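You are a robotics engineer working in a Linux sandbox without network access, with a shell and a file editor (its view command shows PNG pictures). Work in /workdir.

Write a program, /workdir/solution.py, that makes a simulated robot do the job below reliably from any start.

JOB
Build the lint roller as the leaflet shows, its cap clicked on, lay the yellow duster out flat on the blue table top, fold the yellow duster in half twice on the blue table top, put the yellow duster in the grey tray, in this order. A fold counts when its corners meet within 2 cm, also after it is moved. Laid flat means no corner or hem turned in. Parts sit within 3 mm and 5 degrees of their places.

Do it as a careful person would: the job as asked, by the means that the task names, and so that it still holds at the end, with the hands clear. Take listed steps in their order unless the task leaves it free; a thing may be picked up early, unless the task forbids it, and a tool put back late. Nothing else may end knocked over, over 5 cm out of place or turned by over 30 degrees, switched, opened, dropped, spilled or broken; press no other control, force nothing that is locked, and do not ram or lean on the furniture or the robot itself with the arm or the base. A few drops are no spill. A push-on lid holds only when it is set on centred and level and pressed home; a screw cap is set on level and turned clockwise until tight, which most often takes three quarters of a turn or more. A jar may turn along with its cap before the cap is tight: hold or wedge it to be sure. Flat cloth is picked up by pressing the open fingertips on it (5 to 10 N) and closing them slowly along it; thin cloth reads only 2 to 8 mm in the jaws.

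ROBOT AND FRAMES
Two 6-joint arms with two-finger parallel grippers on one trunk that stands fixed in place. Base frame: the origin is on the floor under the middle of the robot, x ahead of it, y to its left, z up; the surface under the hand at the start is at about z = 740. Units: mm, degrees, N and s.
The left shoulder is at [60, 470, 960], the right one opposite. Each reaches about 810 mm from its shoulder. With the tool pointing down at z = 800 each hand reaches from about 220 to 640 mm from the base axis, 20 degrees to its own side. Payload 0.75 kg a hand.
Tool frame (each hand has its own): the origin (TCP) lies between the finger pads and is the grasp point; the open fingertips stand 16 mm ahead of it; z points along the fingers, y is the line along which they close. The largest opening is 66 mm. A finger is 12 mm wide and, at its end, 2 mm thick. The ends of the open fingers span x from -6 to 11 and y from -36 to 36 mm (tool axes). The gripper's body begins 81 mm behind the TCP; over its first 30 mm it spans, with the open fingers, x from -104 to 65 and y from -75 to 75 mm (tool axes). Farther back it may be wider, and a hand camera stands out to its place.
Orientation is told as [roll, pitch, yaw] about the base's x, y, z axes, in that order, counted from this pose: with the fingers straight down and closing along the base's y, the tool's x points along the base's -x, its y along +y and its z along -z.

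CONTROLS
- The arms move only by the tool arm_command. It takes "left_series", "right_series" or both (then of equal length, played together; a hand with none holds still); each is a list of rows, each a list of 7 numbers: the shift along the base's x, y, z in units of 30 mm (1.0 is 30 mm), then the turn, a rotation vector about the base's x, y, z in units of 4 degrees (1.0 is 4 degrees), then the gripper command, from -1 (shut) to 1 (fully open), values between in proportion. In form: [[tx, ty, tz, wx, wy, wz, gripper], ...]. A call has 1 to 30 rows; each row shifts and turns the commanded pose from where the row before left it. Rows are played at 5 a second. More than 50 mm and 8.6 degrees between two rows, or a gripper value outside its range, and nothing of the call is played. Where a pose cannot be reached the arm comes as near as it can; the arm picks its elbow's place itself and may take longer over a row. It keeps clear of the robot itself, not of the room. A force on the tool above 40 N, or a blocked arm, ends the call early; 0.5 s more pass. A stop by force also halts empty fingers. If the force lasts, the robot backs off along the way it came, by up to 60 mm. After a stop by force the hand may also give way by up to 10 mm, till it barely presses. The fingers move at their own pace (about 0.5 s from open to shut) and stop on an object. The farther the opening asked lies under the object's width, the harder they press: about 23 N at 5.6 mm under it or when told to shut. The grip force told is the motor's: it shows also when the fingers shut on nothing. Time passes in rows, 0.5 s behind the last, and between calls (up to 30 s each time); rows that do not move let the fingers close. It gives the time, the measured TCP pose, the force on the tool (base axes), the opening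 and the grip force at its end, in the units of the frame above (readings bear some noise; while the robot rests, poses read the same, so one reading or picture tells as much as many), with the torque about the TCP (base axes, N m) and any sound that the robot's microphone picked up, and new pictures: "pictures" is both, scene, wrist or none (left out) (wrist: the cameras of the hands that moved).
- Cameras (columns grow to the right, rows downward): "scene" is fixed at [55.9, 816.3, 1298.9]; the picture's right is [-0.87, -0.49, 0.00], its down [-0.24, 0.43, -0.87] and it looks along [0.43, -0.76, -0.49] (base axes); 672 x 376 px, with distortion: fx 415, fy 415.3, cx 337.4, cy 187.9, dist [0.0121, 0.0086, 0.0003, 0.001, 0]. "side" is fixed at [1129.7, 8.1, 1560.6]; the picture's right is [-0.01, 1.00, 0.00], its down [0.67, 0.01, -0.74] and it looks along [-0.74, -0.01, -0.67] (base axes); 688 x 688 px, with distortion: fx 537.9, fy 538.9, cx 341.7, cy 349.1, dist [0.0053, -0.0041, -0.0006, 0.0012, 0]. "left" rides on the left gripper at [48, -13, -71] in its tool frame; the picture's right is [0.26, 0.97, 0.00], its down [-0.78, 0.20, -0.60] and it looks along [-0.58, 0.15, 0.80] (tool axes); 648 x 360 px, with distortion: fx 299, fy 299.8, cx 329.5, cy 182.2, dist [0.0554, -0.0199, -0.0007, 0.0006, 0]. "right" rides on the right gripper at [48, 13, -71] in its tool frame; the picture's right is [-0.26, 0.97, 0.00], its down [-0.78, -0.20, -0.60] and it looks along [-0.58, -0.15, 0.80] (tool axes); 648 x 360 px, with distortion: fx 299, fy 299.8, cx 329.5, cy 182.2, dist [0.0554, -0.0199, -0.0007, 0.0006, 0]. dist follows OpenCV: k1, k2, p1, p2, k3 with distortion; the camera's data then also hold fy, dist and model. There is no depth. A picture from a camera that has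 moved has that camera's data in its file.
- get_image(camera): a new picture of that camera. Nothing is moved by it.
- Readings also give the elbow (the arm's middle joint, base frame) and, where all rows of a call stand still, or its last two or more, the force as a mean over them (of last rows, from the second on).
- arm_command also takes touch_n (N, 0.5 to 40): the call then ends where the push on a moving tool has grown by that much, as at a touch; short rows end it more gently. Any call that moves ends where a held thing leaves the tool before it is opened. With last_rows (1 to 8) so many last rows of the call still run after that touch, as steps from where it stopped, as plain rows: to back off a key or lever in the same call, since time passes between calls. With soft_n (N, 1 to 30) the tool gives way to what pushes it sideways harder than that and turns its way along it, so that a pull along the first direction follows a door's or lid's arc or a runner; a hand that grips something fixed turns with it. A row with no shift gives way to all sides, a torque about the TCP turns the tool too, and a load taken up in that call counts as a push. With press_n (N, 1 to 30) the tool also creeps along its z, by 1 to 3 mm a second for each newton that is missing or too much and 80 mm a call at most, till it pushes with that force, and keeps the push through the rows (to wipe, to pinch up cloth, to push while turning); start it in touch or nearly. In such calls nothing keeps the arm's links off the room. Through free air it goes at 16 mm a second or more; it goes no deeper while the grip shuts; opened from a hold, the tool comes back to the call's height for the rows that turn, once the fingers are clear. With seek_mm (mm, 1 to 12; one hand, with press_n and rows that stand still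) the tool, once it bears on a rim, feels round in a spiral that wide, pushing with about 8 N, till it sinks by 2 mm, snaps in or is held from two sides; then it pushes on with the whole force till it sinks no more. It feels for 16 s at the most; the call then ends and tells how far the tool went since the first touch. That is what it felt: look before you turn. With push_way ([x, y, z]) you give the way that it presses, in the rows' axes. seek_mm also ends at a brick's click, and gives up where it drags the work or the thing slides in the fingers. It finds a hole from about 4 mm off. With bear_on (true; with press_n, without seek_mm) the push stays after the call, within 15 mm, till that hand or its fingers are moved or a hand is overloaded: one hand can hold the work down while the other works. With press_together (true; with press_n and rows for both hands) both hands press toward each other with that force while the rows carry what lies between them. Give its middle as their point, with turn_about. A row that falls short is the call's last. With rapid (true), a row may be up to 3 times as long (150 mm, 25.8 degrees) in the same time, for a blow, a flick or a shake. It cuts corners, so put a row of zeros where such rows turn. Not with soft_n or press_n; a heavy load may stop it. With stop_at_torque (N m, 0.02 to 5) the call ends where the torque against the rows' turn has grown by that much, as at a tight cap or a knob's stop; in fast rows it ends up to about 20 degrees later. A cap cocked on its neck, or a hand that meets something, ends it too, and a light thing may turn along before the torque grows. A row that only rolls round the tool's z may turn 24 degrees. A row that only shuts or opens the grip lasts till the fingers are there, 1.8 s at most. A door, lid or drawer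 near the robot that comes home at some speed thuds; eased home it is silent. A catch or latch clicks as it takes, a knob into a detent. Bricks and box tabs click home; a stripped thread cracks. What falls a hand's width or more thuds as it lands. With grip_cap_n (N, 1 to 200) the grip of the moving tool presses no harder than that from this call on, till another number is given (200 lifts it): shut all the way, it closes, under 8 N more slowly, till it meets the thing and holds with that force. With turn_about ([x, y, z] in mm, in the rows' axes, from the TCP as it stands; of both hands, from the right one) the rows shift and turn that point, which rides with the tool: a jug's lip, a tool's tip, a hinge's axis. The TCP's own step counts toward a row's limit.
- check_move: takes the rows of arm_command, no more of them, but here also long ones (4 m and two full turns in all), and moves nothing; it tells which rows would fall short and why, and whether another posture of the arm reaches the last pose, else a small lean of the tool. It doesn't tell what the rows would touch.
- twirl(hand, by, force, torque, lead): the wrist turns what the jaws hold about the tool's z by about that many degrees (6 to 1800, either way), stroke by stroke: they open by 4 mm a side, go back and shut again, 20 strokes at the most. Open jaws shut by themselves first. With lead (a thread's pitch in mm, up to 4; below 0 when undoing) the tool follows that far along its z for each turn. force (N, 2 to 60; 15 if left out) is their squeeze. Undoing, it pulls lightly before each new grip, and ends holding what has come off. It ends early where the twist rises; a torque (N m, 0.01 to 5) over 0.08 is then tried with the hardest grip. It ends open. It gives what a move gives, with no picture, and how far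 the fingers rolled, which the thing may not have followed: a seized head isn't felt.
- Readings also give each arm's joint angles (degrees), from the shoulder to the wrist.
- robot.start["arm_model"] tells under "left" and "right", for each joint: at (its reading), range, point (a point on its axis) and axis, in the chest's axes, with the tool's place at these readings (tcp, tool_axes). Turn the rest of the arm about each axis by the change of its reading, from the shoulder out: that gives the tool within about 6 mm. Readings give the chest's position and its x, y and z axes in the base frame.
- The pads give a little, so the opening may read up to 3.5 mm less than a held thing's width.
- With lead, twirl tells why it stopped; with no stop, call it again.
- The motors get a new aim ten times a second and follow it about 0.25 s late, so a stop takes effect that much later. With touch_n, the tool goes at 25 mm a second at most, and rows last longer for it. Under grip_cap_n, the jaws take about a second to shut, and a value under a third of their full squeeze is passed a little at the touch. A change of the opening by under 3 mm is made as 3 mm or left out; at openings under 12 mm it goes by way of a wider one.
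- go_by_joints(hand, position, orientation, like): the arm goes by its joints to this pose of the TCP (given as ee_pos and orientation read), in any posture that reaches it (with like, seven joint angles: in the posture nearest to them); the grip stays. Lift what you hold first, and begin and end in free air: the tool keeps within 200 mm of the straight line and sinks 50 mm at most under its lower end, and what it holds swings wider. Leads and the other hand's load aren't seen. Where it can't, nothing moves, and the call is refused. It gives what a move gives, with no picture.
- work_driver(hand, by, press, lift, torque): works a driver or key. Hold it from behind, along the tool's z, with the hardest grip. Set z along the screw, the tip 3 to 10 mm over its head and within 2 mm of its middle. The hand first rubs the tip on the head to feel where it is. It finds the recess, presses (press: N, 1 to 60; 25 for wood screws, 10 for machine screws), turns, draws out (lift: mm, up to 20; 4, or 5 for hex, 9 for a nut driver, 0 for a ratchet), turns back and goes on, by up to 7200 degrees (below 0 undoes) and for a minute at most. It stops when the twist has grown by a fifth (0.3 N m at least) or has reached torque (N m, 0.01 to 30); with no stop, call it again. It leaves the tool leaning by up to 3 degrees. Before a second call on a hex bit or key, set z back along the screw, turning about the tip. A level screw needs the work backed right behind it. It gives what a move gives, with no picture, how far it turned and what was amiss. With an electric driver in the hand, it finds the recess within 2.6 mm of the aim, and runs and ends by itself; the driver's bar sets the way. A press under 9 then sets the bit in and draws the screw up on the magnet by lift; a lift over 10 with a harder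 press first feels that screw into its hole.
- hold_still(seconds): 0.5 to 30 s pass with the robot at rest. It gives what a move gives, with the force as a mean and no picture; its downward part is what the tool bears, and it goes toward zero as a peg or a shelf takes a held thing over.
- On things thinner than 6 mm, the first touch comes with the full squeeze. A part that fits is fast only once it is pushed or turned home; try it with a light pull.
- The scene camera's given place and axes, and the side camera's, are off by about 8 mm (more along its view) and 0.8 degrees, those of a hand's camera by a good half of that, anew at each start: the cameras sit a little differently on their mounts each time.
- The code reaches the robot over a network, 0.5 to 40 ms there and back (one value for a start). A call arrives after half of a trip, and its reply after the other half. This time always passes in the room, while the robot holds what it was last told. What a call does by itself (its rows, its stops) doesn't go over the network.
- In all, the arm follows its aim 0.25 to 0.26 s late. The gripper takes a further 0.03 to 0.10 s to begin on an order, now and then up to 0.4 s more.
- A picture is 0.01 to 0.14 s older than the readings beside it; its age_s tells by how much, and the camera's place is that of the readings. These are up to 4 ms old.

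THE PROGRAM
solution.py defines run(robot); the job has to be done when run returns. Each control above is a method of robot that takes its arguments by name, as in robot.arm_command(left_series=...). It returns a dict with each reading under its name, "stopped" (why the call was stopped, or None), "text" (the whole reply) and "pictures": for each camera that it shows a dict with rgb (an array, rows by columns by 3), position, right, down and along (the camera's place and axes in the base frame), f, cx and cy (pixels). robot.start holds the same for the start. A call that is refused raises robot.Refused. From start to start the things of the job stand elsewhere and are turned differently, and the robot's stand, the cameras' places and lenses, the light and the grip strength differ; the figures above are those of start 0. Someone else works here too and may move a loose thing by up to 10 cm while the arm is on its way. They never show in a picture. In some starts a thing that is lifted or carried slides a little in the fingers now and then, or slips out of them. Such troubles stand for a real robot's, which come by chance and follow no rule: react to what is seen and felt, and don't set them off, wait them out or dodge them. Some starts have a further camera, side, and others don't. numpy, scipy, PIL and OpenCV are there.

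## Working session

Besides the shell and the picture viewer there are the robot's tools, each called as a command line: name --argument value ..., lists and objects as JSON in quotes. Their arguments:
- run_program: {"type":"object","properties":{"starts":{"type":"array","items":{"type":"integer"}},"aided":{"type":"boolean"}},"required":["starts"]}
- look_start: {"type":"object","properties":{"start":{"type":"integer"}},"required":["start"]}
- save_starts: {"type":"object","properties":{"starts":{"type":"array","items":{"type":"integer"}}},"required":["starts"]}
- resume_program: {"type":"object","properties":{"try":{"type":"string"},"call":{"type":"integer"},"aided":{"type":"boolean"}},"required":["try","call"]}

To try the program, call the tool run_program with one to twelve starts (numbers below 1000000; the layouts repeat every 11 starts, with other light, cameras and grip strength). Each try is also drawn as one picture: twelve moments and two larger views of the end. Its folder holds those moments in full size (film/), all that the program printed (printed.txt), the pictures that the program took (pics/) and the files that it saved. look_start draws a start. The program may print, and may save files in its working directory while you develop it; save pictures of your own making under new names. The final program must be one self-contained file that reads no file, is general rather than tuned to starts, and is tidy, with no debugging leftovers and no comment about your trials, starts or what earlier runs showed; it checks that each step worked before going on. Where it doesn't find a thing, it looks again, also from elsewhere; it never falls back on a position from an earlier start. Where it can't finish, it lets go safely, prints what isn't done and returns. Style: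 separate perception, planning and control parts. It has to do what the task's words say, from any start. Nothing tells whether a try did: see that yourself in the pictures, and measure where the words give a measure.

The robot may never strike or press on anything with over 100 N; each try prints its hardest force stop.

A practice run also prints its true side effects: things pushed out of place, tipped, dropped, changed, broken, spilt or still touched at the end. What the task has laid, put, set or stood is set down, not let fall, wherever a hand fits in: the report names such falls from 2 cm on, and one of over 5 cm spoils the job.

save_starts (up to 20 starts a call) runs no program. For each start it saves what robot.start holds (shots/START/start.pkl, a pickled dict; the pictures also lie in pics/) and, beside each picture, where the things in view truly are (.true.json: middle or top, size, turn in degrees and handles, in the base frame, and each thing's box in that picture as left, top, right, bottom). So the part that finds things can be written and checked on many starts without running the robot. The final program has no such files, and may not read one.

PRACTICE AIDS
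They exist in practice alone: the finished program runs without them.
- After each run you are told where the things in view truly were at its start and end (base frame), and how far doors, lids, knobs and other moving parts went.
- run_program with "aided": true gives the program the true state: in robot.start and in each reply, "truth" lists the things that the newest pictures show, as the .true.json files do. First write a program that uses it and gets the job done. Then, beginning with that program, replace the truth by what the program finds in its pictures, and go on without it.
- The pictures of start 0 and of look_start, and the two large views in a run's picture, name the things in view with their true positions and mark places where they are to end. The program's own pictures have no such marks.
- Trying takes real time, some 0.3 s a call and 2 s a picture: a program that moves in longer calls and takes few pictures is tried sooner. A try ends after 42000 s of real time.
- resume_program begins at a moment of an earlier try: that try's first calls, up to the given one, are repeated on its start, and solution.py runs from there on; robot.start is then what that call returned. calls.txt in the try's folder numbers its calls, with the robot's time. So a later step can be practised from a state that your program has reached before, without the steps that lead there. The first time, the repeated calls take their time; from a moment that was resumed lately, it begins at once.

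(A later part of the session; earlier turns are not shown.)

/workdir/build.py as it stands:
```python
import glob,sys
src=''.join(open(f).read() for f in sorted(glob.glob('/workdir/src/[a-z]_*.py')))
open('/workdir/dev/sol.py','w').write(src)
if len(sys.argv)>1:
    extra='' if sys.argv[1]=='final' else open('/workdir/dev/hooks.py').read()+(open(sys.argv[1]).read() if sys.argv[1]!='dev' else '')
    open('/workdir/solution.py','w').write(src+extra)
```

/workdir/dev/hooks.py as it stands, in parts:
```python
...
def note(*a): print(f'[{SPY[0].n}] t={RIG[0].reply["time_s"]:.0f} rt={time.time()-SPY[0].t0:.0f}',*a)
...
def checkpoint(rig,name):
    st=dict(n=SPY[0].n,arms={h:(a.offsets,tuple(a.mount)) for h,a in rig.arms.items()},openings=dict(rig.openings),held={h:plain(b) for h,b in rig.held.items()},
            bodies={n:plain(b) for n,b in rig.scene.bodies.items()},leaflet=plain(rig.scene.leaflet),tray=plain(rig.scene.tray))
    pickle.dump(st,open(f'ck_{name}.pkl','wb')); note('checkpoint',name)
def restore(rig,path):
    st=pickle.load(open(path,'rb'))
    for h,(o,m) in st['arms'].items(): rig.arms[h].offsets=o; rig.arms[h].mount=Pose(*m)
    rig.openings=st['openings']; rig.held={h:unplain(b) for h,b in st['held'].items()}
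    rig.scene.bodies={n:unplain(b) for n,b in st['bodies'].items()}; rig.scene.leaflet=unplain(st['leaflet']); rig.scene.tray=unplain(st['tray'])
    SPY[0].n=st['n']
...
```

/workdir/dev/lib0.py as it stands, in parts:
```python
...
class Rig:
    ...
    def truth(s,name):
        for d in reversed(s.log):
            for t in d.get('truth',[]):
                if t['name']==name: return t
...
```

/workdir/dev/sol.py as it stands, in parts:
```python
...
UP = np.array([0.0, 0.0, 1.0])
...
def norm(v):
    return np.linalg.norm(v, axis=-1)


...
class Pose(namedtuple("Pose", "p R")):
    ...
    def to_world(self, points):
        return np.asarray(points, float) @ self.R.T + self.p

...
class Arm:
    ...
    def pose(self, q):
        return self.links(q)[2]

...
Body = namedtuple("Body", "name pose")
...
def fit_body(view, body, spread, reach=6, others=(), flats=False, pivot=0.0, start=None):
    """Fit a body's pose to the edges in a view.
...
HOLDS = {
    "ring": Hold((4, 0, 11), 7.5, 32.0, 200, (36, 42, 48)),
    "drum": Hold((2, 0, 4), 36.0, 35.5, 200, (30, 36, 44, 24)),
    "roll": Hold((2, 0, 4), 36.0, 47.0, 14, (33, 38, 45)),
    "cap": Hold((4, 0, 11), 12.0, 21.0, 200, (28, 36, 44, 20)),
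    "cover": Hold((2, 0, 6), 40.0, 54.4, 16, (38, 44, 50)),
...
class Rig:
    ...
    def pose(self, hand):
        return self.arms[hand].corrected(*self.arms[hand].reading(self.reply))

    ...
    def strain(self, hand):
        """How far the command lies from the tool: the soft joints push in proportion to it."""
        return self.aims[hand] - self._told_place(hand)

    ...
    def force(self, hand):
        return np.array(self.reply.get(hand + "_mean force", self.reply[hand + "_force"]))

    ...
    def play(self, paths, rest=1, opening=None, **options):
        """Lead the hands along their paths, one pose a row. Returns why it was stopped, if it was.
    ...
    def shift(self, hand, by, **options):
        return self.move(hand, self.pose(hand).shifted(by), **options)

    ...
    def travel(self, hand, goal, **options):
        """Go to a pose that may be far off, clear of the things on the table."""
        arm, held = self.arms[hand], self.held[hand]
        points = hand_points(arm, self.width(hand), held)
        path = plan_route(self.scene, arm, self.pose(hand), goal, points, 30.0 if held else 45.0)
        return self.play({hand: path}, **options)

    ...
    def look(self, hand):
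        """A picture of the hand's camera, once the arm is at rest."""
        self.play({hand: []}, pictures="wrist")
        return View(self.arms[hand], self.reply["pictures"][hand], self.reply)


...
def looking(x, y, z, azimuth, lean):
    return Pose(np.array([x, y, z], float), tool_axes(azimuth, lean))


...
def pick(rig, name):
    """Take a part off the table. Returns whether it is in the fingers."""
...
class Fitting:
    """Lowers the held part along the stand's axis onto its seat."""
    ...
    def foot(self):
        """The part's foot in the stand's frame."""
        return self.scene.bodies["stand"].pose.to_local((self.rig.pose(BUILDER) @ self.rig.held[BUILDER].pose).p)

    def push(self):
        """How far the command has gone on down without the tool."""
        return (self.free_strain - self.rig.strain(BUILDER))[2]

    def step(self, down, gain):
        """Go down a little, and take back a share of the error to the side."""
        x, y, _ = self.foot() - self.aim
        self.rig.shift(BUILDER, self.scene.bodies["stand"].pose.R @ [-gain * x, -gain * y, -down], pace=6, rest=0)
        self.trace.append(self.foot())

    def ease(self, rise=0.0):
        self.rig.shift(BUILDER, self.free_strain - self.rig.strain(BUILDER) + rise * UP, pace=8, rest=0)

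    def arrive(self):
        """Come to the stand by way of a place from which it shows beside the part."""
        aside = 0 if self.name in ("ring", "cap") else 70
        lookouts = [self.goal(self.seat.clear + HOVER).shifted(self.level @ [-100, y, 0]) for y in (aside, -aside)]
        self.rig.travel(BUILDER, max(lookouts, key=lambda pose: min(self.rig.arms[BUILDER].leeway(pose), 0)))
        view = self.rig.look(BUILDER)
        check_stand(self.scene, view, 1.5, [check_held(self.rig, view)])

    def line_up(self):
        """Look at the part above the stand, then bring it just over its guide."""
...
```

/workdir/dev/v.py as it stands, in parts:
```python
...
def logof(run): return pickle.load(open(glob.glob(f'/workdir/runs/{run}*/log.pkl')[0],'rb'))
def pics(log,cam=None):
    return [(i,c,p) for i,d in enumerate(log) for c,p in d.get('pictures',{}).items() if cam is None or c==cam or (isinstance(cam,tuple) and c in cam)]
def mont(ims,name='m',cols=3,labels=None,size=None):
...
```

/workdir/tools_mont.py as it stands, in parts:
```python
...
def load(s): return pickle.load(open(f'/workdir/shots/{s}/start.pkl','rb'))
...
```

```bash
cd /workdir; cat runs/012_start0/out.txt | cut -c1-250 | sed 's/ rt=[0-9]*//; s/  */ /g'; grep -h -E "stop|enter False|ring'|drum'|roll'|cap'|cover'|Error|Fail|found|seated" runs/012_start[25]/out.txt | cut -c1-250
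```

```text
[32] t=49 checkpoint survey
[32] t=49 grasp ring 13 -152 [ 46.3 36.8 107.7 43.5 55.4 -137.1]
[34] t=64 sight ring [(0.93, 114)] [ 1.6 -0.6 0.8]
[41] t=70 at grasp [ 0.1 1.3 -0.3]
[43] t=73 width 31.8 23.0
[44] t=74 placing 30 6
[46] t=82 held 0.9 [-1.9 -1.6 -1.2 -0.3 1.1 0. ] tilt [ 0.7 -2.6] 31.8
[46] t=82 stand 0.9 103 [0.2 0.1 0.2] tilt [-0.1 -0. ]
[49] t=86 held 0.92 [-0.5 -0.3 -0.4 -0.3 0.8 0. ] tilt [-1.6 0.8] 31.8
[49] t=86 stand 0.95 25 [-0.2 0.1 -0. ] tilt [-0.1 -0. ]
[61] t=94 lined 11 [ -0.4 0.3 215.8]
[70] t=101 enter False [ 0.2 -0.4 214.2] [ 1. -1.3 213.7] [ 1.4 -1.8 213.4] [ 1.7 -1.9 212.7] [ 2.6 -2. 212.2] [ 3.2 -1.8 212.3] [ 2.4 -1.3 212.4] [ 2.4 -1.3 212.4]
[73] t=104 held 0.88 [-0.4 -0.2 -0.2 -0.2 0.3 0. ] tilt [-0.9 0.4] 31.8
[73] t=104 stand 0.96 27 [-0.2 -0.1 -0.1] tilt [-0.1 -0. ]
[82] t=111 lined 8 [ -0.6 0. 216.6]
[91] t=118 enter False [ 0.2 -0.4 215.3] [ 0.1 -1. 213.3] [ 0.2 -0.9 212.3] [ 1.5 -1.5 212. ] [ 2.4 -2.2 212.5] [ 2.5 -1.9 212.5] [ 1.7 -0.9 212.3] [ 1.9 -0.8 212.2]
[94] t=120 held 0.91 [-0.1 -0.1 -0.1 -0.2 -0. -0. ] tilt [-0.1 0. ] 31.8
[94] t=120 stand 0.94 28 [ 0.2 -0.2 0. ] tilt [-0.1 -0. ]
[107] t=130 lined 12 [ 1.5 0.1 216.4]
[111] t=133 enter True [ 1.5 0.1 215.2] [ 0.8 -0.3 211.9] [ 0.8 -0.3 210.3] [ 1.4 -0.9 207.8]
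[124] t=145 slide [ 1.5 -0.7 193.7] [ 1.1 -0.4 163.4] [ 1.6 -1.4 133.2] [ 1.4 -0.8 104.6] [ 1.7 -0.7 100.7] [ 3.4 -0.3 100. ] [ 3. -1.1 100.4]
[127] t=150 stand 0.85 216 [ 0.3 -0.3 0.3] tilt [-0.3 -0.1]
[127] t=150 seated 0.9 107 [-0.4 -0.4 0.1 -0. -0.4 0. ]
[127] t=150 checkpoint ring
{'ring': ([490.0, 225.0, 847.0], 0), 'stand': ([490.0, 225.0, 850.0], 0)}
[131] t=157 grasp drum 28 8 [ 60. 30.9 110.2 -49.2 37.8 107.7]
[133] t=162 sight drum [(0.96, 171), (0.96, 171)] [-0.2 -1.1 1.2]
[139] t=168 at grasp [ 0.3 -0.7 -1.2]
[141] t=170 width 35.5 21.8
[142] t=172 placing 36 -30
[144] t=176 held 0.92 [ 1.1 0.3 -0.7 0.1 -0.3 0. ] tilt [0.8 1.8] 35.5
[144] t=176 stand 0.85 68 [-0.5 0.4 -0.3] tilt [-0.1 -0. ]
[147] t=179 held 0.93 [-0. 0. -0. 0. 0.1 -0. ] tilt [-0.2 -0.1] 35.5
[147] t=179 stand 0.0 9 [0. 0. 0.] tilt [-0.1 -0. ]
[155] t=185 lined 7 [ 0. -0.7 217.7]
[160] t=189 enter True [ 0.3 -1.1 216.2] [ -1.3 -0.2 212. ] [ -0.9 -0.4 211.7] [ 0.4 -1.2 209.4] [ 0.3 -1. 207.7]
[172] t=200 slide [ -0. -0.8 193.5] [ 0.2 -0.8 163.6] [ 0.2 -0.5 131.9] [ 0.2 -0.4 114. ] [ 2.1 -1.3 113. ] [ 4.3 -3. 112.9] [ 2.5 -1.9 113. ]
[175] t=204 stand 0.92 59 [-0.3 0.1 0.4] tilt [ 0. -0.1]
[175] t=204 seated 0.93 186 [ 0. 0.2 0.2 -0.2 -0.5 -0. ]
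[175] t=204 checkpoint drum
{'drum': ([490.0, 225.0, 897.0], 0), 'stand': ([490.0, 225.0, 849.0], 0)}
[179] t=210 grasp roll 25 -99 [ 15.2 21.3 132.9 60.2 38.6 -135.9]
[181] t=216 sight roll [(0.89, 245), (0.89, 245)] [ 1.5 -0.7 0.7]
[186] t=221 at grasp [-0.9 -0.3 0.5]
[188] t=224 width 44.4 13.0
[189] t=225 placing 34 -30
[191] t=229 held 0.99 [ 0.2 -2.8 -2.6 -0.5 0.1 0. ] tilt [ 0.9 -1.5] 44.4
[191] t=229 stand 0.95 18 [-0.1 0. -0. ] tilt [ 0. -0.]
[194] t=234 held 0.97 [ 0.1 0.1 -0.1 0.4 -0.2 -0. ] tilt [-0.2 -0. ] 44.4
[194] t=234 stand 0.0 0 [0. 0. 0.] tilt [ 0. -0.]
[206] t=242 lined 11 [ -0.2 0.2 204.7]
[216] t=250 enter True [ -0.5 -0.1 202.2] [ -0.5 -0.3 200.8] [ 0.2 -0.5 199.5] [ 0.6 -0.8 198.6] [ 1.1 -1.3 198.7] [ 2.4 -1.9 198.2] [ 3.3 -2.2 197.7] [ 3. -2. 197.6] [ 2.4 -1.5 197.2] [ 1.6 -1. 195.2]
[217] t=251 slide [ -0.8 0.2 194.5]
 [218] main/build_roller/put_on/let_go/grip/play stop: None | sound: thud
[220] t=255 stand 0.92 18 [ 0. -0.1 0.1] tilt [ 0. -0.]
[220] t=255 seated 0.27 150 [ 0.1 0.3 -1.2 -0.2 0. -0. ]
[220] t=255 checkpoint roll
{'roll': ([293.0, 296.0, 764.0], 90), 'stand': ([490.0, 225.0, 849.0], 0)}
[222] t=259 grasp cap 23 -117 [ 5.7 18.2 144.5 45.7 37.6 -153. ]
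[224] t=265 sight cap [(0.74, 165), (0.72, 166)] [2. 0.6 0.9]
[229] t=269 at grasp [-0.6 -0.2 -1.3]
[231] t=273 width 21.1 22.0
[232] t=274 placing 38 -30
[234] t=279 held 0.66 [-0.7 -1.6 -1.2 1.1 -0.7 0. ] tilt [ 2.8 -3.3] 21.1
[234] t=279 stand 0.83 155 [ 0.1 -0.1 -0. ] tilt [-0.1 0. ]
[237] t=282 held 0.67 [-0.1 -0.3 -0.2 -0. 0.3 -0. ] tilt [-1.2 0.9] 21.1
[237] t=282 stand 0.83 22 [-0.1 -0.1 0. ] tilt [-0.1 0. ]
[244] t=288 lined 6 [ -0.5 -0. 217. ]
[250] t=292 enter True [ -0.2 -0.3 216. ] [ 0.2 -0.5 214.2] [ -0.5 -0.2 211.8] [ -0.9 -0. 210.1] [ -0.6 -0.2 208.3] [ -0.7 -0.5 206.7]
 [261] click/step/shift/move/play stop: None | sound: snap
[261] t=300 clicked 28.380748236808472 [ 4.3 -3.4 20.7]
[262] t=301 slide [ -0.1 -0.5 204. ] [ 1.1 -1.9 202.3] [ 0.9 -1.7 201.5] [ 0.5 -1.4 201.4] [ 0.8 -1.8 201.2] [ 0.6 -1.9 200.5] [ -1.7 -0.1 201. ]
[265] t=306 stand 0.0 0 [0. 0. 0.] tilt [-0.1 0. ]
[265] t=306 seated 0.79 180 [-0.3 0.3 0.1 -0.1 0.1 -0. ]
[265] t=306 checkpoint cap
{'cap': ([490.0, 225.0, 951.0], 0), 'stand': ([490.0, 225.0, 849.0], 0)}
[267] t=310 grasp cover 26 46 [ 27.7 27.4 120.9 -65.9 40.2 128.8]
[269] t=316 sight cover [(0.99, 167), (0.99, 167)] [ 1.7 -0.6 0.4]
[276] t=321 at grasp [1.2 0.1 0. ]
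[278] t=324 width 54.0 15.6
[279] t=326 placing 30 -66
[281] t=332 held 1.0 [-0.4 -0.5 2. 0.3 -0.3 0. ] tilt [3.5 1.3] 54.0
[281] t=332 stand 0.0 0 [0. 0. 0.] tilt [-0.1 0. ]
[284] t=336 held 1.0 [-0.2 -0.1 0.5 -0. 0.1 -0. ] tilt [-0.9 -0.1] 54.0
[284] t=336 stand 0.0 0 [0. 0. 0.] tilt [-0.1 0. ]
[306] t=352 lined 21 [ -0.7 -0.2 208.1]
[317] t=360 enter True [ -0.3 -0.3 208.4] [ 1.6 -0.1 209.3] [ 3. 0.1 209.4] [ 2.1 -0.3 207. ] [ 0.8 0.1 204.6] [ 0.6 0.6 203.2] [ 1.5 0.3 201.7] [ 2. 0.5 199.8] [ 1.1 0.6 197.6] [ 1.2 0.6 196.1] [ 0.8 0.8 194.7]
[319] t=362 slide [ 0.6 0.3 180.1] [ -1. 0.6 180.9]
[322] t=367 stand 0.0 0 [0. 0. 0.] tilt [-0.1 0. ]
[322] t=367 seated 0.97 119 [-0.8 1.9 -0.5 -0.4 -0.3 -0. ]
[322] t=367 checkpoint cover
{'cover': ([489.0, 227.0, 903.0], 0), 'stand': ([490.0, 225.0, 849.0], 0)}
[88] t=112 rt=110 seated 0.0 7 [0. 0. 0. 0. 0. 0.]
{'ring': ([540.0, 224.0, 847.0], 0), 'stand': ([540.0, 225.0, 850.0], 0)}
[132] t=163 rt=159 enter False [  0.9  -0.  216.4] [  1.9  -0.3 216.6] [  2.5  -0.6 216.6] [  2.5  -0.5 216.6] [  2.3  -0.5 216.6] [  2.2  -0.4 216.6]
[162] t=191 rt=194 seated 0.91 189 [-0.3  0.3  0.2 -0.1 -0.5 -0. ]
{'drum': ([539.0, 225.0, 897.0], 0), 'stand': ([540.0, 225.0, 849.0], 0)}
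[205] t=238 rt=246 enter False [  0.5   0.3 204.1] [  0.6   0.1 202.2] [  0.7   0.2 200.6] [  1.5  -0.2 200.3] [  2.8  -0.5 199.8] [  3.6  -1.5 199.8] [  2.8  -0.8 199.7] [  2.6  -0.7 199.7] [  3.   -1.  199.7]
[232] t=259 rt=272 enter False [  0.5  -0.3 203.9] [  0.8  -0.7 203. ] [  0.1  -0.3 200.4] [  1.   -0.7 198.4] [  1.8  -0.3 198.5] [  2.8  -0.5 198.4] [  3.3  -0.9 198.2] [  3.8  -1.  197.9] [  3.   -0.7 198. ] [  2.4  -0.6 198.2]
[262] t=283 rt=300 enter False [  1.3  -0.7 201.6] [  1.6  -1.1 200.8] [  1.4  -1.1 198.6] [  2.3  -1.4 197.9] [  3.1  -2.1 197.9] [  4.5  -2.2 197.7] [  4.   -2.  196.5] [  3.7  -1.8 196.3] [  3.3  -1.5 196.1]
[300] t=312 rt=331 enter False [ -1.   -0.5 203.6] [  0.   -1.1 204.3] [  1.3  -1.7 204.1] [  0.5  -1.6 202.1] [ -0.6  -0.9 198.5] [ -0.5  -1.  197.8] [  0.5  -1.2 197.1] [  2.8  -0.1 196.6] [  2.2   0.4 196.6]
[328] t=334 rt=357 enter False [  0.5   2.4 201.3] [  0.9   2.1 201.1] [  0.7   2.3 198.6] [  0.8   2.1 197.6] [  1.2   1.5 197.5] [  2.4   0.9 197.5] [  3.7   0.2 197.4] [  4.7   0.  196.5] [  4.2  -0.  196.5] [  3.9   0.2 196.3]
[353] t=354 rt=380 enter False [ -0.9  -2.  203.9] [ -1.8  -1.3 199.8] [ -1.   -2.  199.8] [ -0.8  -2.1 199.7] [ -1.2  -2.3 197.6] [ -0.2  -2.6 197.4] [  1.2  -2.5 196.8] [  2.2  -2.5 196.7] [  2.5  -2.4 196.5] [  1.9  -2.1 196.6]
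[388] t=386 rt=418 seated 0.84 269 [ 0.8 -0.4  0.1 -0.2 -0.4 -0. ]
{'roll': ([541.0, 224.0, 891.0], 0), 'stand': ([540.0, 225.0, 849.0], 0)}
  [446] click/step/shift/move/play stop: None | sound: snap
[450] t=450 rt=496 seated 0.84 178 [-0.6  1.2  0.3 -0.2  0.1  0. ]
{'cap': ([540.0, 225.0, 951.0], 0), 'stand': ([540.0, 225.0, 849.0], 0)}
[502] t=508 rt=559 seated 0.99 172 [ 0.6 -0.1 -1.7 -0.1  0.1 -0. ]
{'cover': ([541.0, 225.0, 903.0], 0), 'stand': ([540.0, 225.0, 849.0], 0)}
[65] t=98 rt=97 enter False [ -0.4  -1.2 215.2] [ -0.2  -1.3 213. ] [  0.8  -1.6 213. ] [  1.5  -1.8 213.1] [  1.8  -1.8 213.1] [  2.4  -1.7 213.3] [  2.5  -1.6 213.3]
[87] t=115 rt=116 enter False [ -0.1  -0.4 215.9] [ -0.   -0.3 213.9] [  0.3  -0.6 213.1] [  1.4  -1.  212.9] [  2.2  -1.2 212.9] [  2.6  -0.9 212.9] [  2.8  -0.8 212.8] [  2.9  -0.5 213. ]
[116] t=138 rt=140 enter False [  1.3  -0.3 215. ] [  1.8  -0.7 213.9] [  3.3  -2.  213.2] [  3.9  -2.2 212.8] [  4.5  -2.6 212.8] [  5.1  -2.4 212.9] [  4.8  -2.2 212.9]
[137] t=154 rt=158 enter False [ -2.1   0.3 215.2] [ -1.5  -0.1 213.1] [ -1.   -0.3 212.9] [  0.1  -1.4 212.9] [  1.   -1.3 212.8] [  1.7  -1.3 212.9] [  1.6  -0.9 212.9] [  1.8  -0.8 213. ]
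[177] t=189 rt=198 seated 0.78 102 [-0.5 -0.3 -0.1  0.1 -0.4 -0. ]
{'ring': ([440.0, 275.0, 847.0], 0), 'stand': ([440.0, 275.0, 850.0], 0)}
[225] t=248 rt=261 seated 0.86 188 [ 0.2 -0.1  0.  -0.1 -0.5 -0. ]
{'drum': ([440.0, 275.0, 897.0], 0), 'stand': ([440.0, 275.0, 849.0], 0)}
[231] t=257 rt=268 found cap [229.5 355.5 740. ] 2
[272] t=300 rt=315 seated 0.04 176 [-0.9 -0.2 -0.7  0.1 -0.4 -0. ]
{'roll': ([427.0, 296.0, 982.0], 23), 'stand': ([439.0, 276.0, 850.0], 1)}
[278] t=310 rt=325 found cap [229.8 355.6 740. ] 2
  [315] click/step/shift/move/play stop: None | sound: snap
[319] t=355 rt=377 seated 0.83 185 [-0.6  0.4 -0.3 -0.1  0.2  0. ]
{'cap': ([440.0, 275.0, 951.0], 0), 'stand': ([440.0, 275.0, 849.0], 0)}
[370] t=412 rt=457 seated 0.89 132 [-0.2 -0.3  0.   0.2 -0.1 -0. ]
{'cover': ([440.0, 275.0, 903.0], 0), 'stand': ([440.0, 275.0, 849.0], 0)}
```

```bash
cd /workdir && cat > dev/x_peck.py <<'E'
def main(rig,spy):
    restore(rig,'/workdir/runs/012_start0/ck_survey.pkl'); name='ring'
    global note
    loud=note; note=lambda *a:None
    pick(rig,name); F=Fitting(rig); F.trace=[]; F.arrive()
    a=rig.arms['right']; s=rig.scene.bodies['stand'].pose.p
    rig.travel('right',looking(s[0]-20,s[1]-175,985,92,48))
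    F.line_up(); rng=np.random.default_rng(0)
    checkpoint(rig,'hover')
    for k in range(22):
        F.aim=np.r_[rng.uniform(-1.8,1.8,2),0]
        for _ in range(14):
            gap=F.foot()[2]-F.seat.entry-2
            if gap<1.2 and norm((F.foot()-F.aim)[:2])<0.7: break
            F.step(np.clip(.4*gap,-1,4),.6)
        if k<3: rig.look('right'); rig.look('left')
        F.free_strain=rig.strain('left'); F.trace=[F.foot()]
        while F.push()<6 and F.foot()[2]>F.seat.entry-5: F.step(1.2,0.0)
        T=np.array(F.trace); i=np.argmin(np.abs(T[:,2]-213.3)+0.1*np.arange(len(T)))
        print(k,'OK ' if T[-1,2]<209 else 'no ',T[i],'end',T[-1],len(T))
        if k<3: rig.look('right')
        F.ease(8+max(0,F.seat.entry-F.foot()[2])); F.aim=np.zeros(3)
        while F.foot()[2]<F.seat.entry+8: F.step(-4,0.3)
E
python3 build.py dev/x_peck.py
```

```text
(no output)
```

resume_program --try "012_start0" --call 32 --aided true

```text
start 0: the program ran to its end; ended at 476 s after 551 calls; force stops 0; side effects: lr ring is still touched; picture: runs/013_start0/film.png
truly, at the start (base frame, mm): roller drum middle [359.0, 143.0, 784.0], turned 127.0 degrees; bearing ring middle [234.0, 122.0, 746.0], turned 3.0 degrees; fresh lint roll middle [332.0, 284.0, 790.0], turned -126.0 degrees; roller cover middle [460.0, 396.0, 802.0], turned -13.0 degrees; roller end cap middle [259.0, 361.0, 749.0], turned 2.0 degrees; yellow duster middle [444.0, -84.0, 762.0], its own corners [[485.0, 10.0, 771.0], [437.0, -81.0, 741.0], [375.0, -159.0, 743.0], [514.0, -82.0, 759.0]], 18% lying open; blue table top top [560.0, -45.0, 740.0], turned -90.0 degrees; tray top [390.0, -390.0, 744.0], turned -90.0 degrees; lint roller handle middle [490.0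, 225.0, 849.0], turned -90.0 degrees; grey tray middle [390.0, -390.0, 755.0], turned -90.0 degrees; leaflet middle [701.0, 298.0, 873.0], turned -74.0 degrees
truly, at the end (base frame, mm): roller drum middle [359.0, 143.0, 784.0], turned 127.0 degrees; bearing ring middle [488.0, 225.0, 970.0], turned 87.0 degrees; fresh lint roll middle [332.0, 284.0, 790.0], turned -126.0 degrees; roller cover middle [460.0, 396.0, 802.0], turned -13.0 degrees; roller end cap middle [259.0, 361.0, 749.0], turned 2.0 degrees; yellow duster middle [444.0, -84.0, 762.0], its own corners [[485.0, 10.0, 771.0], [437.0, -81.0, 741.0], [375.0, -159.0, 743.0], [514.0, -82.0, 759.0]], 18% lying open; blue table top top [560.0, -45.0, 740.0], turned -90.0 degrees; tray top [390.0, -390.0, 744.0], turned -90.0 degrees; lint roller handle middle [489.0, 225.0, 850.0], turned -91.0 degrees; leaflet middle [701.0, 298.0, 873.0], turned -74.0 degrees
```

```bash
cd /workdir && cat runs/013_start0/out.txt | cut -c1-200; cd dev; python3 -c "
from v import *
L=logof('013_start0'); P=pics(L,'right'); mont([p['rgb'][::-1,::-1] for i,c,p in P[:2]]+[p['rgb'][::-1,::-1][60:240,162:486] for i,c,p in P[2:6]],cols=3,labels=[L[i]['n'] for i,c,p in P])"
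```

```text
0 OK  [  0.6  -0.6 213.8] end [  0.9  -2.8 207.8] 10
1 no  [ -1.9  -1.6 213.7] end [ -1.6  -2.2 210.3] 11
2 no  [  0.9   2.5 213.5] end [  3.2   1.1 213.3] 7
3 no  [  3.2  -0.6 213.1] end [  3.7  -0.9 213.2] 9
4 no  [ -0.2   1.7 213.8] end [  0.9   1.1 213. ] 8
5 OK  [  1.5  -1.3 213.2] end [  3.   -1.  208.1] 10
6 OK  [  0.8  -2.5 213. ] end [  0.2  -2.7 207.5] 9
7 OK  [  0.6  -0.8 213.3] end [  2.3  -1.1 207.2] 9
8 no  [  0.8   0.3 213.4] end [  1.9   0.1 213.2] 9
9 no  [ -1.9  -0.5 213.8] end [ -1.1  -0.9 214. ] 8
10 no  [ -2.1  -1.6 213.5] end [ -1.9  -1.7 213.1] 9
11 OK  [  0.8   0.6 213.8] end [  1.    0.3 207.5] 8
12 OK  [  1.4   0.7 212.8] end [  1.7   0.7 207.9] 11
13 no  [  3.2   2.3 213.5] end [  5.1   1.1 213. ] 9
14 OK  [  1.1   0.9 213.6] end [  0.4   1.1 208. ] 12
15 no  [  1.4  -1.4 213.6] end [  1.4  -1.4 213.6] 9
16 no  [ -2.2   1.8 214.7] end [ -0.    1.  215.8] 6
17 OK  [  0.9  -1.7 213. ] end [  0.7  -1.3 208.3] 10
18 no  [ -0.4   1.8 213.2] end [  0.6   1.5 213.1] 8
19 no  [  5.8  -1.4 213.3] end [  5.8  -1.4 213.3] 9
20 no  [ -0.5  -1.8 213.4] end [ -0.4  -2.  211.5] 11
21 OK  [  1.    0.3 213.1] end [ -0.9   0.3 207.9] 8
```

View /workdir/view/m.png

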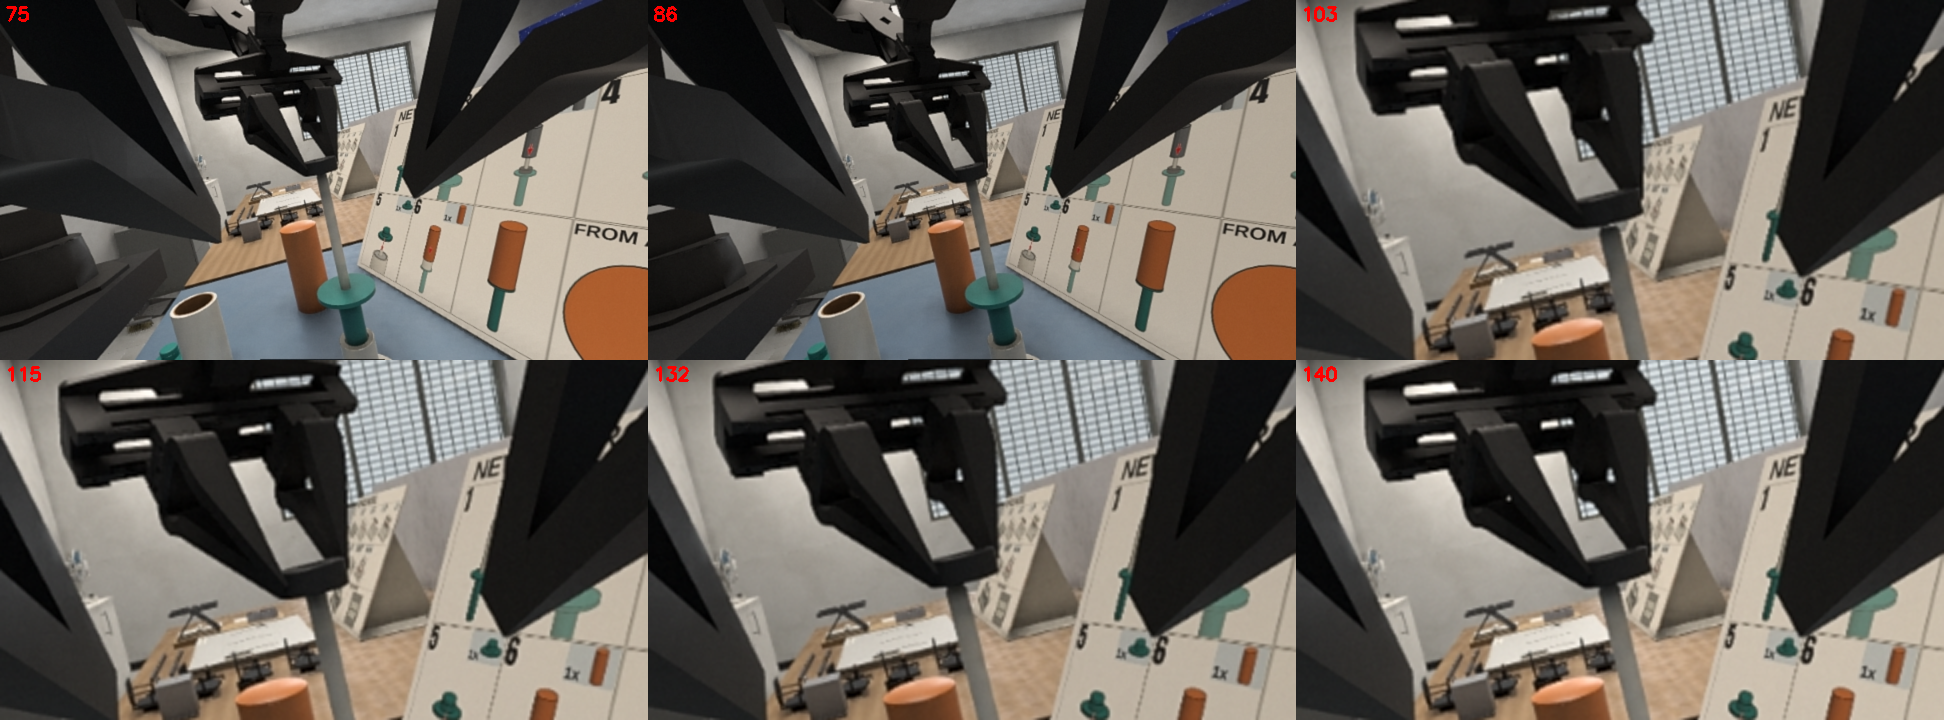

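```bash
cd /workdir && python3 -c "
import pickle; print(pickle.load(open('runs/013_start0/ck_hover.pkl','rb'))['n'])"; cat > dev/x_peck.py <<'E'
def main(rig,spy):
    restore(rig,'/workdir/runs/013_start0/ck_hover.pkl'); name='ring'
    F=Fitting(rig); F.trace=[]
    def hd():
        v=rig.look('right'); b=Body('handle',rig.scene.bodies['stand'].pose)
        f=max([fit_body(v,b,(2,2,1,2,2,1),8,pivot=30,start=[0,0,0,0,t,0]) for t in (-4,-2,0,2,4)],key=lambda f:f.quality)
        return round(f.quality,2),f.body.pose.to_world(213*UP)-b.pose.to_world(213*UP),f.body.pose.to_world(100*UP)-b.pose.to_world(100*UP),spy.truth['stand']['centre'],spy.truth['stand']['tilt']
    print('start',hd())
    for aim in ((3.8,-.5),(-2,-.5),(1,2.5),(1,-3.8)):
        F.aim=np.r_[aim,0]
        for _ in range(14):
            gap=F.foot()[2]-F.seat.entry-2
            if gap<1.2 and norm((F.foot()-F.aim)[:2])<0.7: break
            F.step(np.clip(.4*gap,-1,4),.6)
        a=F.foot(); rig.play({'left':[]},4,press_n=8,seek_mm=4,push_way=[0,0,-1])
        note(a,'->',F.foot(),rig.force('left'),[l for l in rig.reply['text'].split('\n') if not l.startswith(('left_','right_','chest','time','left joints'))]); print(hd())
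        if aim!=(1,-3.8) or F.foot()[2]>208:
            F.aim=np.zeros(3)
            while F.foot()[2]<F.seat.entry+8: F.step(-10,0.3)
            print('lifted',hd())
    F.aim=np.array([1,-.5,0])
    for _ in range(25):
        F.step(np.clip(.4*(F.foot()[2]-204),-3,3),.6)
    for dx in (4,4,4,4,-8,-8,-8,-4,-4,8,8):
        rig.shift('left',np.array([dx,0,0.]),pace=2); print(F.foot(),rig.force('left'),hd())
E
python3 build.py dev/x_peck.py
```

```text
65
```

resume_program --try "013_start0" --call 65 --aided true

```text
start 0: the program ran to its end; ended at 254 s after 124 calls; force stops 0; side effects: lr ring is still touched; picture: runs/014_start0/film.png
truly, at the start (base frame, mm): roller drum middle [359.0, 143.0, 784.0], turned 127.0 degrees; bearing ring middle [234.0, 122.0, 746.0], turned 3.0 degrees; fresh lint roll middle [332.0, 284.0, 790.0], turned -126.0 degrees; roller cover middle [460.0, 396.0, 802.0], turned -13.0 degrees; roller end cap middle [259.0, 361.0, 749.0], turned 2.0 degrees; yellow duster middle [444.0, -84.0, 762.0], its own corners [[485.0, 10.0, 771.0], [437.0, -81.0, 741.0], [375.0, -159.0, 743.0], [514.0, -82.0, 759.0]], 18% lying open; blue table top top [560.0, -45.0, 740.0], turned -90.0 degrees; tray top [390.0, -390.0, 744.0], turned -90.0 degrees; lint roller handle middle [490.0, 225.0, 849.0], turned -90.0 degrees; grey tray middle [390.0, -390.0, 755.0], turned -90.0 degrees; leaflet middle [701.0, 298.0, 873.0], turned -74.0 degrees
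truly, at the end (base frame, mm): roller drum middle [359.0, 143.0, 784.0], turned 127.0 degrees; bearing ring middle [485.0, 227.0, 945.0], turned 79.0 degrees; fresh lint roll middle [332.0, 284.0, 790.0], turned -126.0 degrees; roller cover middle [460.0, 396.0, 802.0], turned -13.0 degrees; roller end cap middle [259.0, 361.0, 749.0], turned 2.0 degrees; yellow duster middle [444.0, -84.0, 762.0], its own corners [[485.0, 10.0, 771.0], [437.0, -81.0, 741.0], [375.0, -159.0, 743.0], [514.0, -82.0, 759.0]], 18% lying open; blue table top top [560.0, -45.0, 740.0], turned -90.0 degrees; tray top [390.0, -390.0, 744.0], turned -90.0 degrees; lint roller handle middle [488.0, 226.0, 850.0], turned -74.0 degrees; leaflet middle [701.0, 298.0, 873.0], turned -74.0 degrees
```

```bash
cd /workdir && cat runs/014_start0/out.txt | sed 's/array//g; s/  */ /g' | cut -c1-330
```

```text
[65] t=90 rt=0 placing 30 6
start (0.93, ([ 1.9, -0.7, 0.5]), ([ 2.5, -0.2, 0.5]), [490.0, 225.0, 849.0], 0)
[80] t=118 rt=29 [ 3.5 -0. 213.3] -> [ 8.1 -4.2 212.9] [-0.3 0.2 9.6] ['the left tool went since the first touch: [0.0, -1.4, -0.5]']
(0.88, ([ 3.2, -1.3, 0. ]), ([ 2.9, -0. , 0. ]), [490.0, 224.0, 850.0], 1)
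lifted (0.92, ([ 1.9, -1.1, 0.4]), ([ 2.5, -0.4, 0.4]), [490.0, 225.0, 849.0], 0)
[101] t=148 rt=59 [ -2.2 -0.6 216.9] -> [ 0.3 -2.9 138. ] [ 0.1 -0.1 5.7] ['the left tool went since the first touch: [0.2, -0.8, -74.8]']
(0.82, ([ 1.3, -2.7, 0.7]), ([ 2. , -1.4, 0.7]), [489.0, 224.0, 850.0], 1)
lifted (0.94, ([ 2.5, -1.2, 0.4]), ([ 2.9, -0.4, 0.4]), [490.0, 225.0, 849.0], 0)
[120] t=182 rt=95 [ 1.4 2.9 216.4] -> [ 2.8 0.3 212.9] [0.2 0.1 9.5] ['the left tool went since the first touch: [-1.2, -0.2, -0.2]']
(0.91, ([ 1.4, -0.7, -0. ]), ([ 2.1, 0.3, -0. ]), [490.0, 225.0, 850.0], 0)
lifted (0.92, ([ 1.9, -1.1, 0.4]), ([ 2.5, -0.3, 0.4]), [490.0, 225.0, 849.0], 0)
 [141] main/play stop: stopped in row 4 (left hand): it sank and bears again, or is held from two sides; the commanded pose is now the measured one | sound: None
[141] t=210 rt=123 [ -0.2 -3.8 213.7] -> [ 7.4 -6.7 206.4] [-2.6 1.1 9.5] ['the left tool went since the first touch: [1.9, -0.7, -6.8]', 'stopped in row 4 (left hand): it sank and bears again, or is held from two sides; the commanded pose is now the measured one']
(0.88, ([ 7.4, -1.7, -0. ]), ([4.6, 0.2, 0. ]), [492.0, 224.0, 850.0], 2)
[ 1.2 -1.7 206. ] [-3.2 -0.1 11.9] (0.9, ([ 0.9, 3.2, -0.2]), ([ 2.2, 2. , -0.2]), [489.0, 226.0, 850.0], 1)
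[ 4.3 -3.5 205.8] [-3.9 0.5 11.7] (0.91, ([ 4. , 1.4, -0.2]), ([ 3.6, 1.2, -0.2]), [491.0, 225.0, 850.0], 1)
[ 7.3 -4.8 206. ] [-5.8 1.2 12.3] (0.89, ([ 7.4, -0.2, -0.1]), ([ 4.7, 0.6, -0. ]), [492.0, 225.0, 850.0], 2)
[ 7.7 -5.4 205.6] [-8.6 1.1 13.6] (0.89, ([ 7.8, -1. , -0.1]), ([ 4.9, 0.4, -0. ]), [492.0, 224.0, 850.0], 2)
[ 6.3 -4.1 205.8] [ 4. -2.7 13.6] (0.9, ([6.1, 0.9, 0. ]), ([4.1, 1. , 0. ]), [492.0, 225.0, 850.0], 1)
[ 1.7 -1.5 205.8] [ 6. -1.8 12.2] (0.91, ([1.4, 3.4, 0. ]), ([2.2, 1.9, 0.1]), [490.0, 226.0, 850.0], 1)
[ -2.9 -2.8 206. ] [12.1 -6.5 10.7] (0.9, ([-3.5, 1.6, 0.2]), ([0.4, 1.2, 0.3]), [488.0, 226.0, 850.0], 2)
[ -3.2 -2.5 206.1] [ 21.4 -10.9 8. ] (0.91, ([-3.8, 1.8, 0.3]), ([0.2, 1.3, 0.4]), [488.0, 226.0, 850.0], 2)
[ -4.7 0.5 203.9] [ 24.7 -11.5 5.1] (0.87, ([-4.1, 1.3, 0.9]), ([-0.1, 0.6, 1. ]), [488.0, 226.0, 850.0], 2)
[ -4.8 0.7 202.9] [ 8.3 -6.7 4. ] (0.93, ([-3.9, 0.7, 1.3]), ([ 0. , -0.1, 1.4]), [488.0, 226.0, 850.0], 2)
[ -4.2 1.2 196.4] [ 0.9 -2.1 4. ] (0.9, ([-3.7, 1.3, 0.7]), ([0.3, 0.6, 0.8]), [488.0, 226.0, 850.0], 2)
```

```bash
cd /workdir && cat > dev/x_peck.py <<'E'
def main(rig,spy):
    restore(rig,'/workdir/runs/012_start0/ck_drum.pkl'); name='roll'
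    HOLDS['roll']=HOLDS['roll']._replace(squeeze=200)
    pick(rig,name); F=Fitting(rig); F.trace=[]; F.arrive()
    a=rig.arms['right']; s=rig.scene.bodies['stand'].pose.p
    rig.travel('right',looking(s[0]-20,s[1]-160,975,92,45))
    F.line_up(); rng=np.random.default_rng(0)
    checkpoint(rig,'hover')
    for k in range(12):
        F.aim=np.r_[rng.uniform(-1.5,1.5,2),0]*(k>1)
        for _ in range(14):
            gap=F.foot()[2]-F.seat.entry-2
            if gap<1.2 and norm((F.foot()-F.aim)[:2])<0.7: break
            F.step(np.clip(.4*gap,-1,4),.6)
        F.free_strain=rig.strain('left'); F.trace=[F.foot()]
        while F.push()<8 and F.foot()[2]>F.seat.entry-8: F.step(1.5,0.2)
        T=np.array(F.trace); i=np.argmin(np.abs(T[:,2]-201.2)+0.1*np.arange(len(T)))
        print(k,'OK ' if T[-1,2]<194 else 'no ',T[i],'end',T[-1],len(T),T[:,2])
        rig.look('right'); print('    ',spy.truth['roll']['foot_top_z'],spy.truth['roll']['centre'],spy.truth['drum']['centre'],spy.truth['roll']['tilt'],spy.truth['drum']['tilt'])
        F.ease(8+max(0,F.seat.entry-F.foot()[2])); F.aim=np.zeros(3)
        while F.foot()[2]<F.seat.entry+8: F.step(-4,0.3)
E
python3 build.py dev/x_peck.py
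```

```text
(no output)
```

resume_program --try "012_start0" --call 175 --aided true

```text
start 0: the program ran to its end; ended at 426 s after 274 calls; force stops 0; side effects: lr roll is still touched; picture: runs/015_start0/film.png
truly, at the start (base frame, mm): roller drum middle [359.0, 143.0, 784.0], turned 127.0 degrees; bearing ring middle [234.0, 122.0, 746.0], turned 3.0 degrees; fresh lint roll middle [332.0, 284.0, 790.0], turned -126.0 degrees; roller cover middle [460.0, 396.0, 802.0], turned -13.0 degrees; roller end cap middle [259.0, 361.0, 749.0], turned 2.0 degrees; yellow duster middle [444.0, -84.0, 762.0], its own corners [[485.0, 10.0, 771.0], [437.0, -81.0, 741.0], [375.0, -159.0, 743.0], [514.0, -82.0, 759.0]], 18% lying open; blue table top top [560.0, -45.0, 740.0], turned -90.0 degrees; tray top [390.0, -390.0, 744.0], turned -90.0 degrees; lint roller handle middle [490.0, 225.0, 849.0], turned -90.0 degrees; grey tray middle [390.0, -390.0, 755.0], turned -90.0 degrees; leaflet middle [701.0, 298.0, 873.0], turned -74.0 degrees
truly, at the end (base frame, mm): roller drum middle [490.0, 225.0, 897.0], turned 88.0 degrees; bearing ring middle [490.0, 225.0, 847.0], turned 160.0 degrees; fresh lint roll middle [488.0, 227.0, 1005.0], turned -56.0 degrees; roller cover middle [460.0, 396.0, 802.0], turned -13.0 degrees; roller end cap middle [259.0, 361.0, 749.0], turned 2.0 degrees; yellow duster middle [444.0, -84.0, 762.0], its own corners [[485.0, 10.0, 771.0], [437.0, -81.0, 741.0], [375.0, -159.0, 743.0], [514.0, -82.0, 759.0]], 18% lying open; blue table top top [560.0, -45.0, 740.0], turned -90.0 degrees; tray top [390.0, -390.0, 744.0], turned -90.0 degrees; lint roller handle middle [490.0, 225.0, 849.0],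 turned -92.0 degrees; leaflet middle [701.0, 298.0, 873.0], turned -74.0 degrees
```

```bash
cd /workdir && cat runs/015_start0/out.txt | sed 's/array//g; s/  */ /g'| cut -c1-200; cd dev; python3 -c "
from v import *
L=logof('015_start0'); P=pics(L,'right'); mont([p['rgb'][::-1,::-1][100:260,230:430] for i,c,p in P[:8]],cols=4,labels=[L[i]['n'] for i,c,p in P],size=(400,320))"
```

```text
[175] t=204 rt=1 grasp roll 25 -99 [ 15.2 21.3 132.9 60.2 38.6 -135.9]
[177] t=210 rt=5 sight roll [(0.92, 238), (0.92, 238)] [ 1.6 -0.4 0.8]
[183] t=215 rt=8 at grasp [ 1.2 -0. -0.6]
[185] t=218 rt=10 width 43.7 22.0
[186] t=219 rt=11 placing 34 -30
[188] t=223 rt=16 held 0.98 [ 0.2 -3.9 -3.2 -1.3 0.2 -0. ] tilt [-0. -0.8] 43.7
[188] t=223 rt=16 stand 0.95 17 [-0.1 0.2 -0.1] tilt [ 0. -0.1]
[192] t=232 rt=23 held 0.96 [ 0.1 0.2 0.2 -0.1 0. -0. ] tilt [-1. 0.2] 43.7
[192] t=232 rt=23 stand 0.0 0 [0. 0. 0.] tilt [ 0. -0.1]
[201] t=238 rt=29 checkpoint hover
0 no [ -0.4 0.4 200.9] end [ 4.1 -1.3 198. ] 10 [202.9 200.9 200.4 199.9 198.7 198.6 198.3 198.2 198.1 198. ]
 [941.0, 1041.0] [491.0, 225.0, 991.0] [493.0, 224.0, 897.0] 0 1
1 no [ -0.3 -0.8 201.7] end [ 2.8 -1.4 198. ] 11 [203.6 203.5 203.7 201.7 199.7 199.4 199.1 198.4 198.1 198.1 198. ]
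 [941.0, 1041.0] [490.0, 225.0, 991.0] [492.0, 225.0, 897.0] 0 1
2 no [ 2. 1.6 201.5] end [ 3. 0.1 197.8] 10 [203.2 202.5 201.8 201.5 199. 198. 198. 198.3 198. 197.8]
 [941.0, 1041.0] [490.0, 227.0, 991.0] [490.0, 224.0, 897.0] 0 0
3 no [ 0. 0.3 201.5] end [ 3.1 -1.2 197.8] 11 [204.4 203.7 201.5 200.1 199.8 198.3 198.1 198. 198. 197.8 197.8]
 [940.0, 1041.0] [490.0, 225.0, 991.0] [492.0, 224.0, 897.0] 1 1
4 no [ -1. 2. 201.3] end [ 2.1 -0. 198. ] 11 [204.1 201.3 201.8 201.6 201.3 198.9 198.2 198. 198. 198. 198. ]
 [941.0, 1041.0] [489.0, 226.0, 991.0] [492.0, 224.0, 897.0] 1 1
5 no [ -0.3 -1.2 201.1] end [ 4.2 -2.4 198. ] 10 [202.7 201.1 200.9 200.3 199.8 198.2 198.1 198. 198. 198. ]
 [941.0, 1041.0] [491.0, 224.0, 991.0] [492.0, 224.0, 897.0] 1 1
6 no [ 1.4 -1.4 201.7] end [ 2.7 -2.2 197.6] 11 [204.2 203.3 203.4 201.7 199.8 199.9 198.5 197.8 197.8 197.6 197.6]
 [941.0, 1041.0] [490.0, 224.0, 991.0] [492.0, 224.0, 897.0] 0 1
7 no [ 1. -0.6 201.6] end [ 3.4 -1.5 197.8] 11 [203.8 203.7 201.8 201.6 200.5 198.9 197.9 197.9 197.8 197.8 197.8]
 [941.0, 1041.0] [490.0, 225.0, 991.0] [492.0, 224.0, 897.0] 1 1
8 no [ 1.4 0.3 201. ] end [ 3.9 -0.3 197.9] 11 [204.1 204.7 203.6 202.7 201. 200.1 199.9 198.7 198.3 197.7 197.9]
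 [941.0, 1041.0] [491.0, 226.0, 991.0] [492.0, 224.0, 897.0] 1 1
9 no [ -1. -1. 201.8] end [ 0.7 -1.7 198. ] 11 [204. 204. 202. 201.8 200.5 199.6 199.9 198.5 197.8 197.8 198. ]
 [941.0, 1041.0] [488.0, 225.0, 991.0] [491.0, 224.0, 897.0] 0 0
10 no [ -1.5 -1.5 200.7] end [ -1.1 -1.8 198. ] 11 [204.3 204.5 204.6 203.5 202.4 200.7 199.5 199.1 197.8 197.8 198. ]
 [941.0, 1041.0] [486.0, 224.0, 991.0] [490.0, 225.0, 897.0] 0 0
11 no [ 0.1 1.1 200.8] end [ 3.1 -0.4 197.8] 10 [203. 202.5 200.8 200.3 199.8 199.7 198. 197.9 197.8 197.8]
 [940.0, 1041.0] [490.0, 226.0, 991.0] [492.0, 224.0, 897.0] 1 1
```

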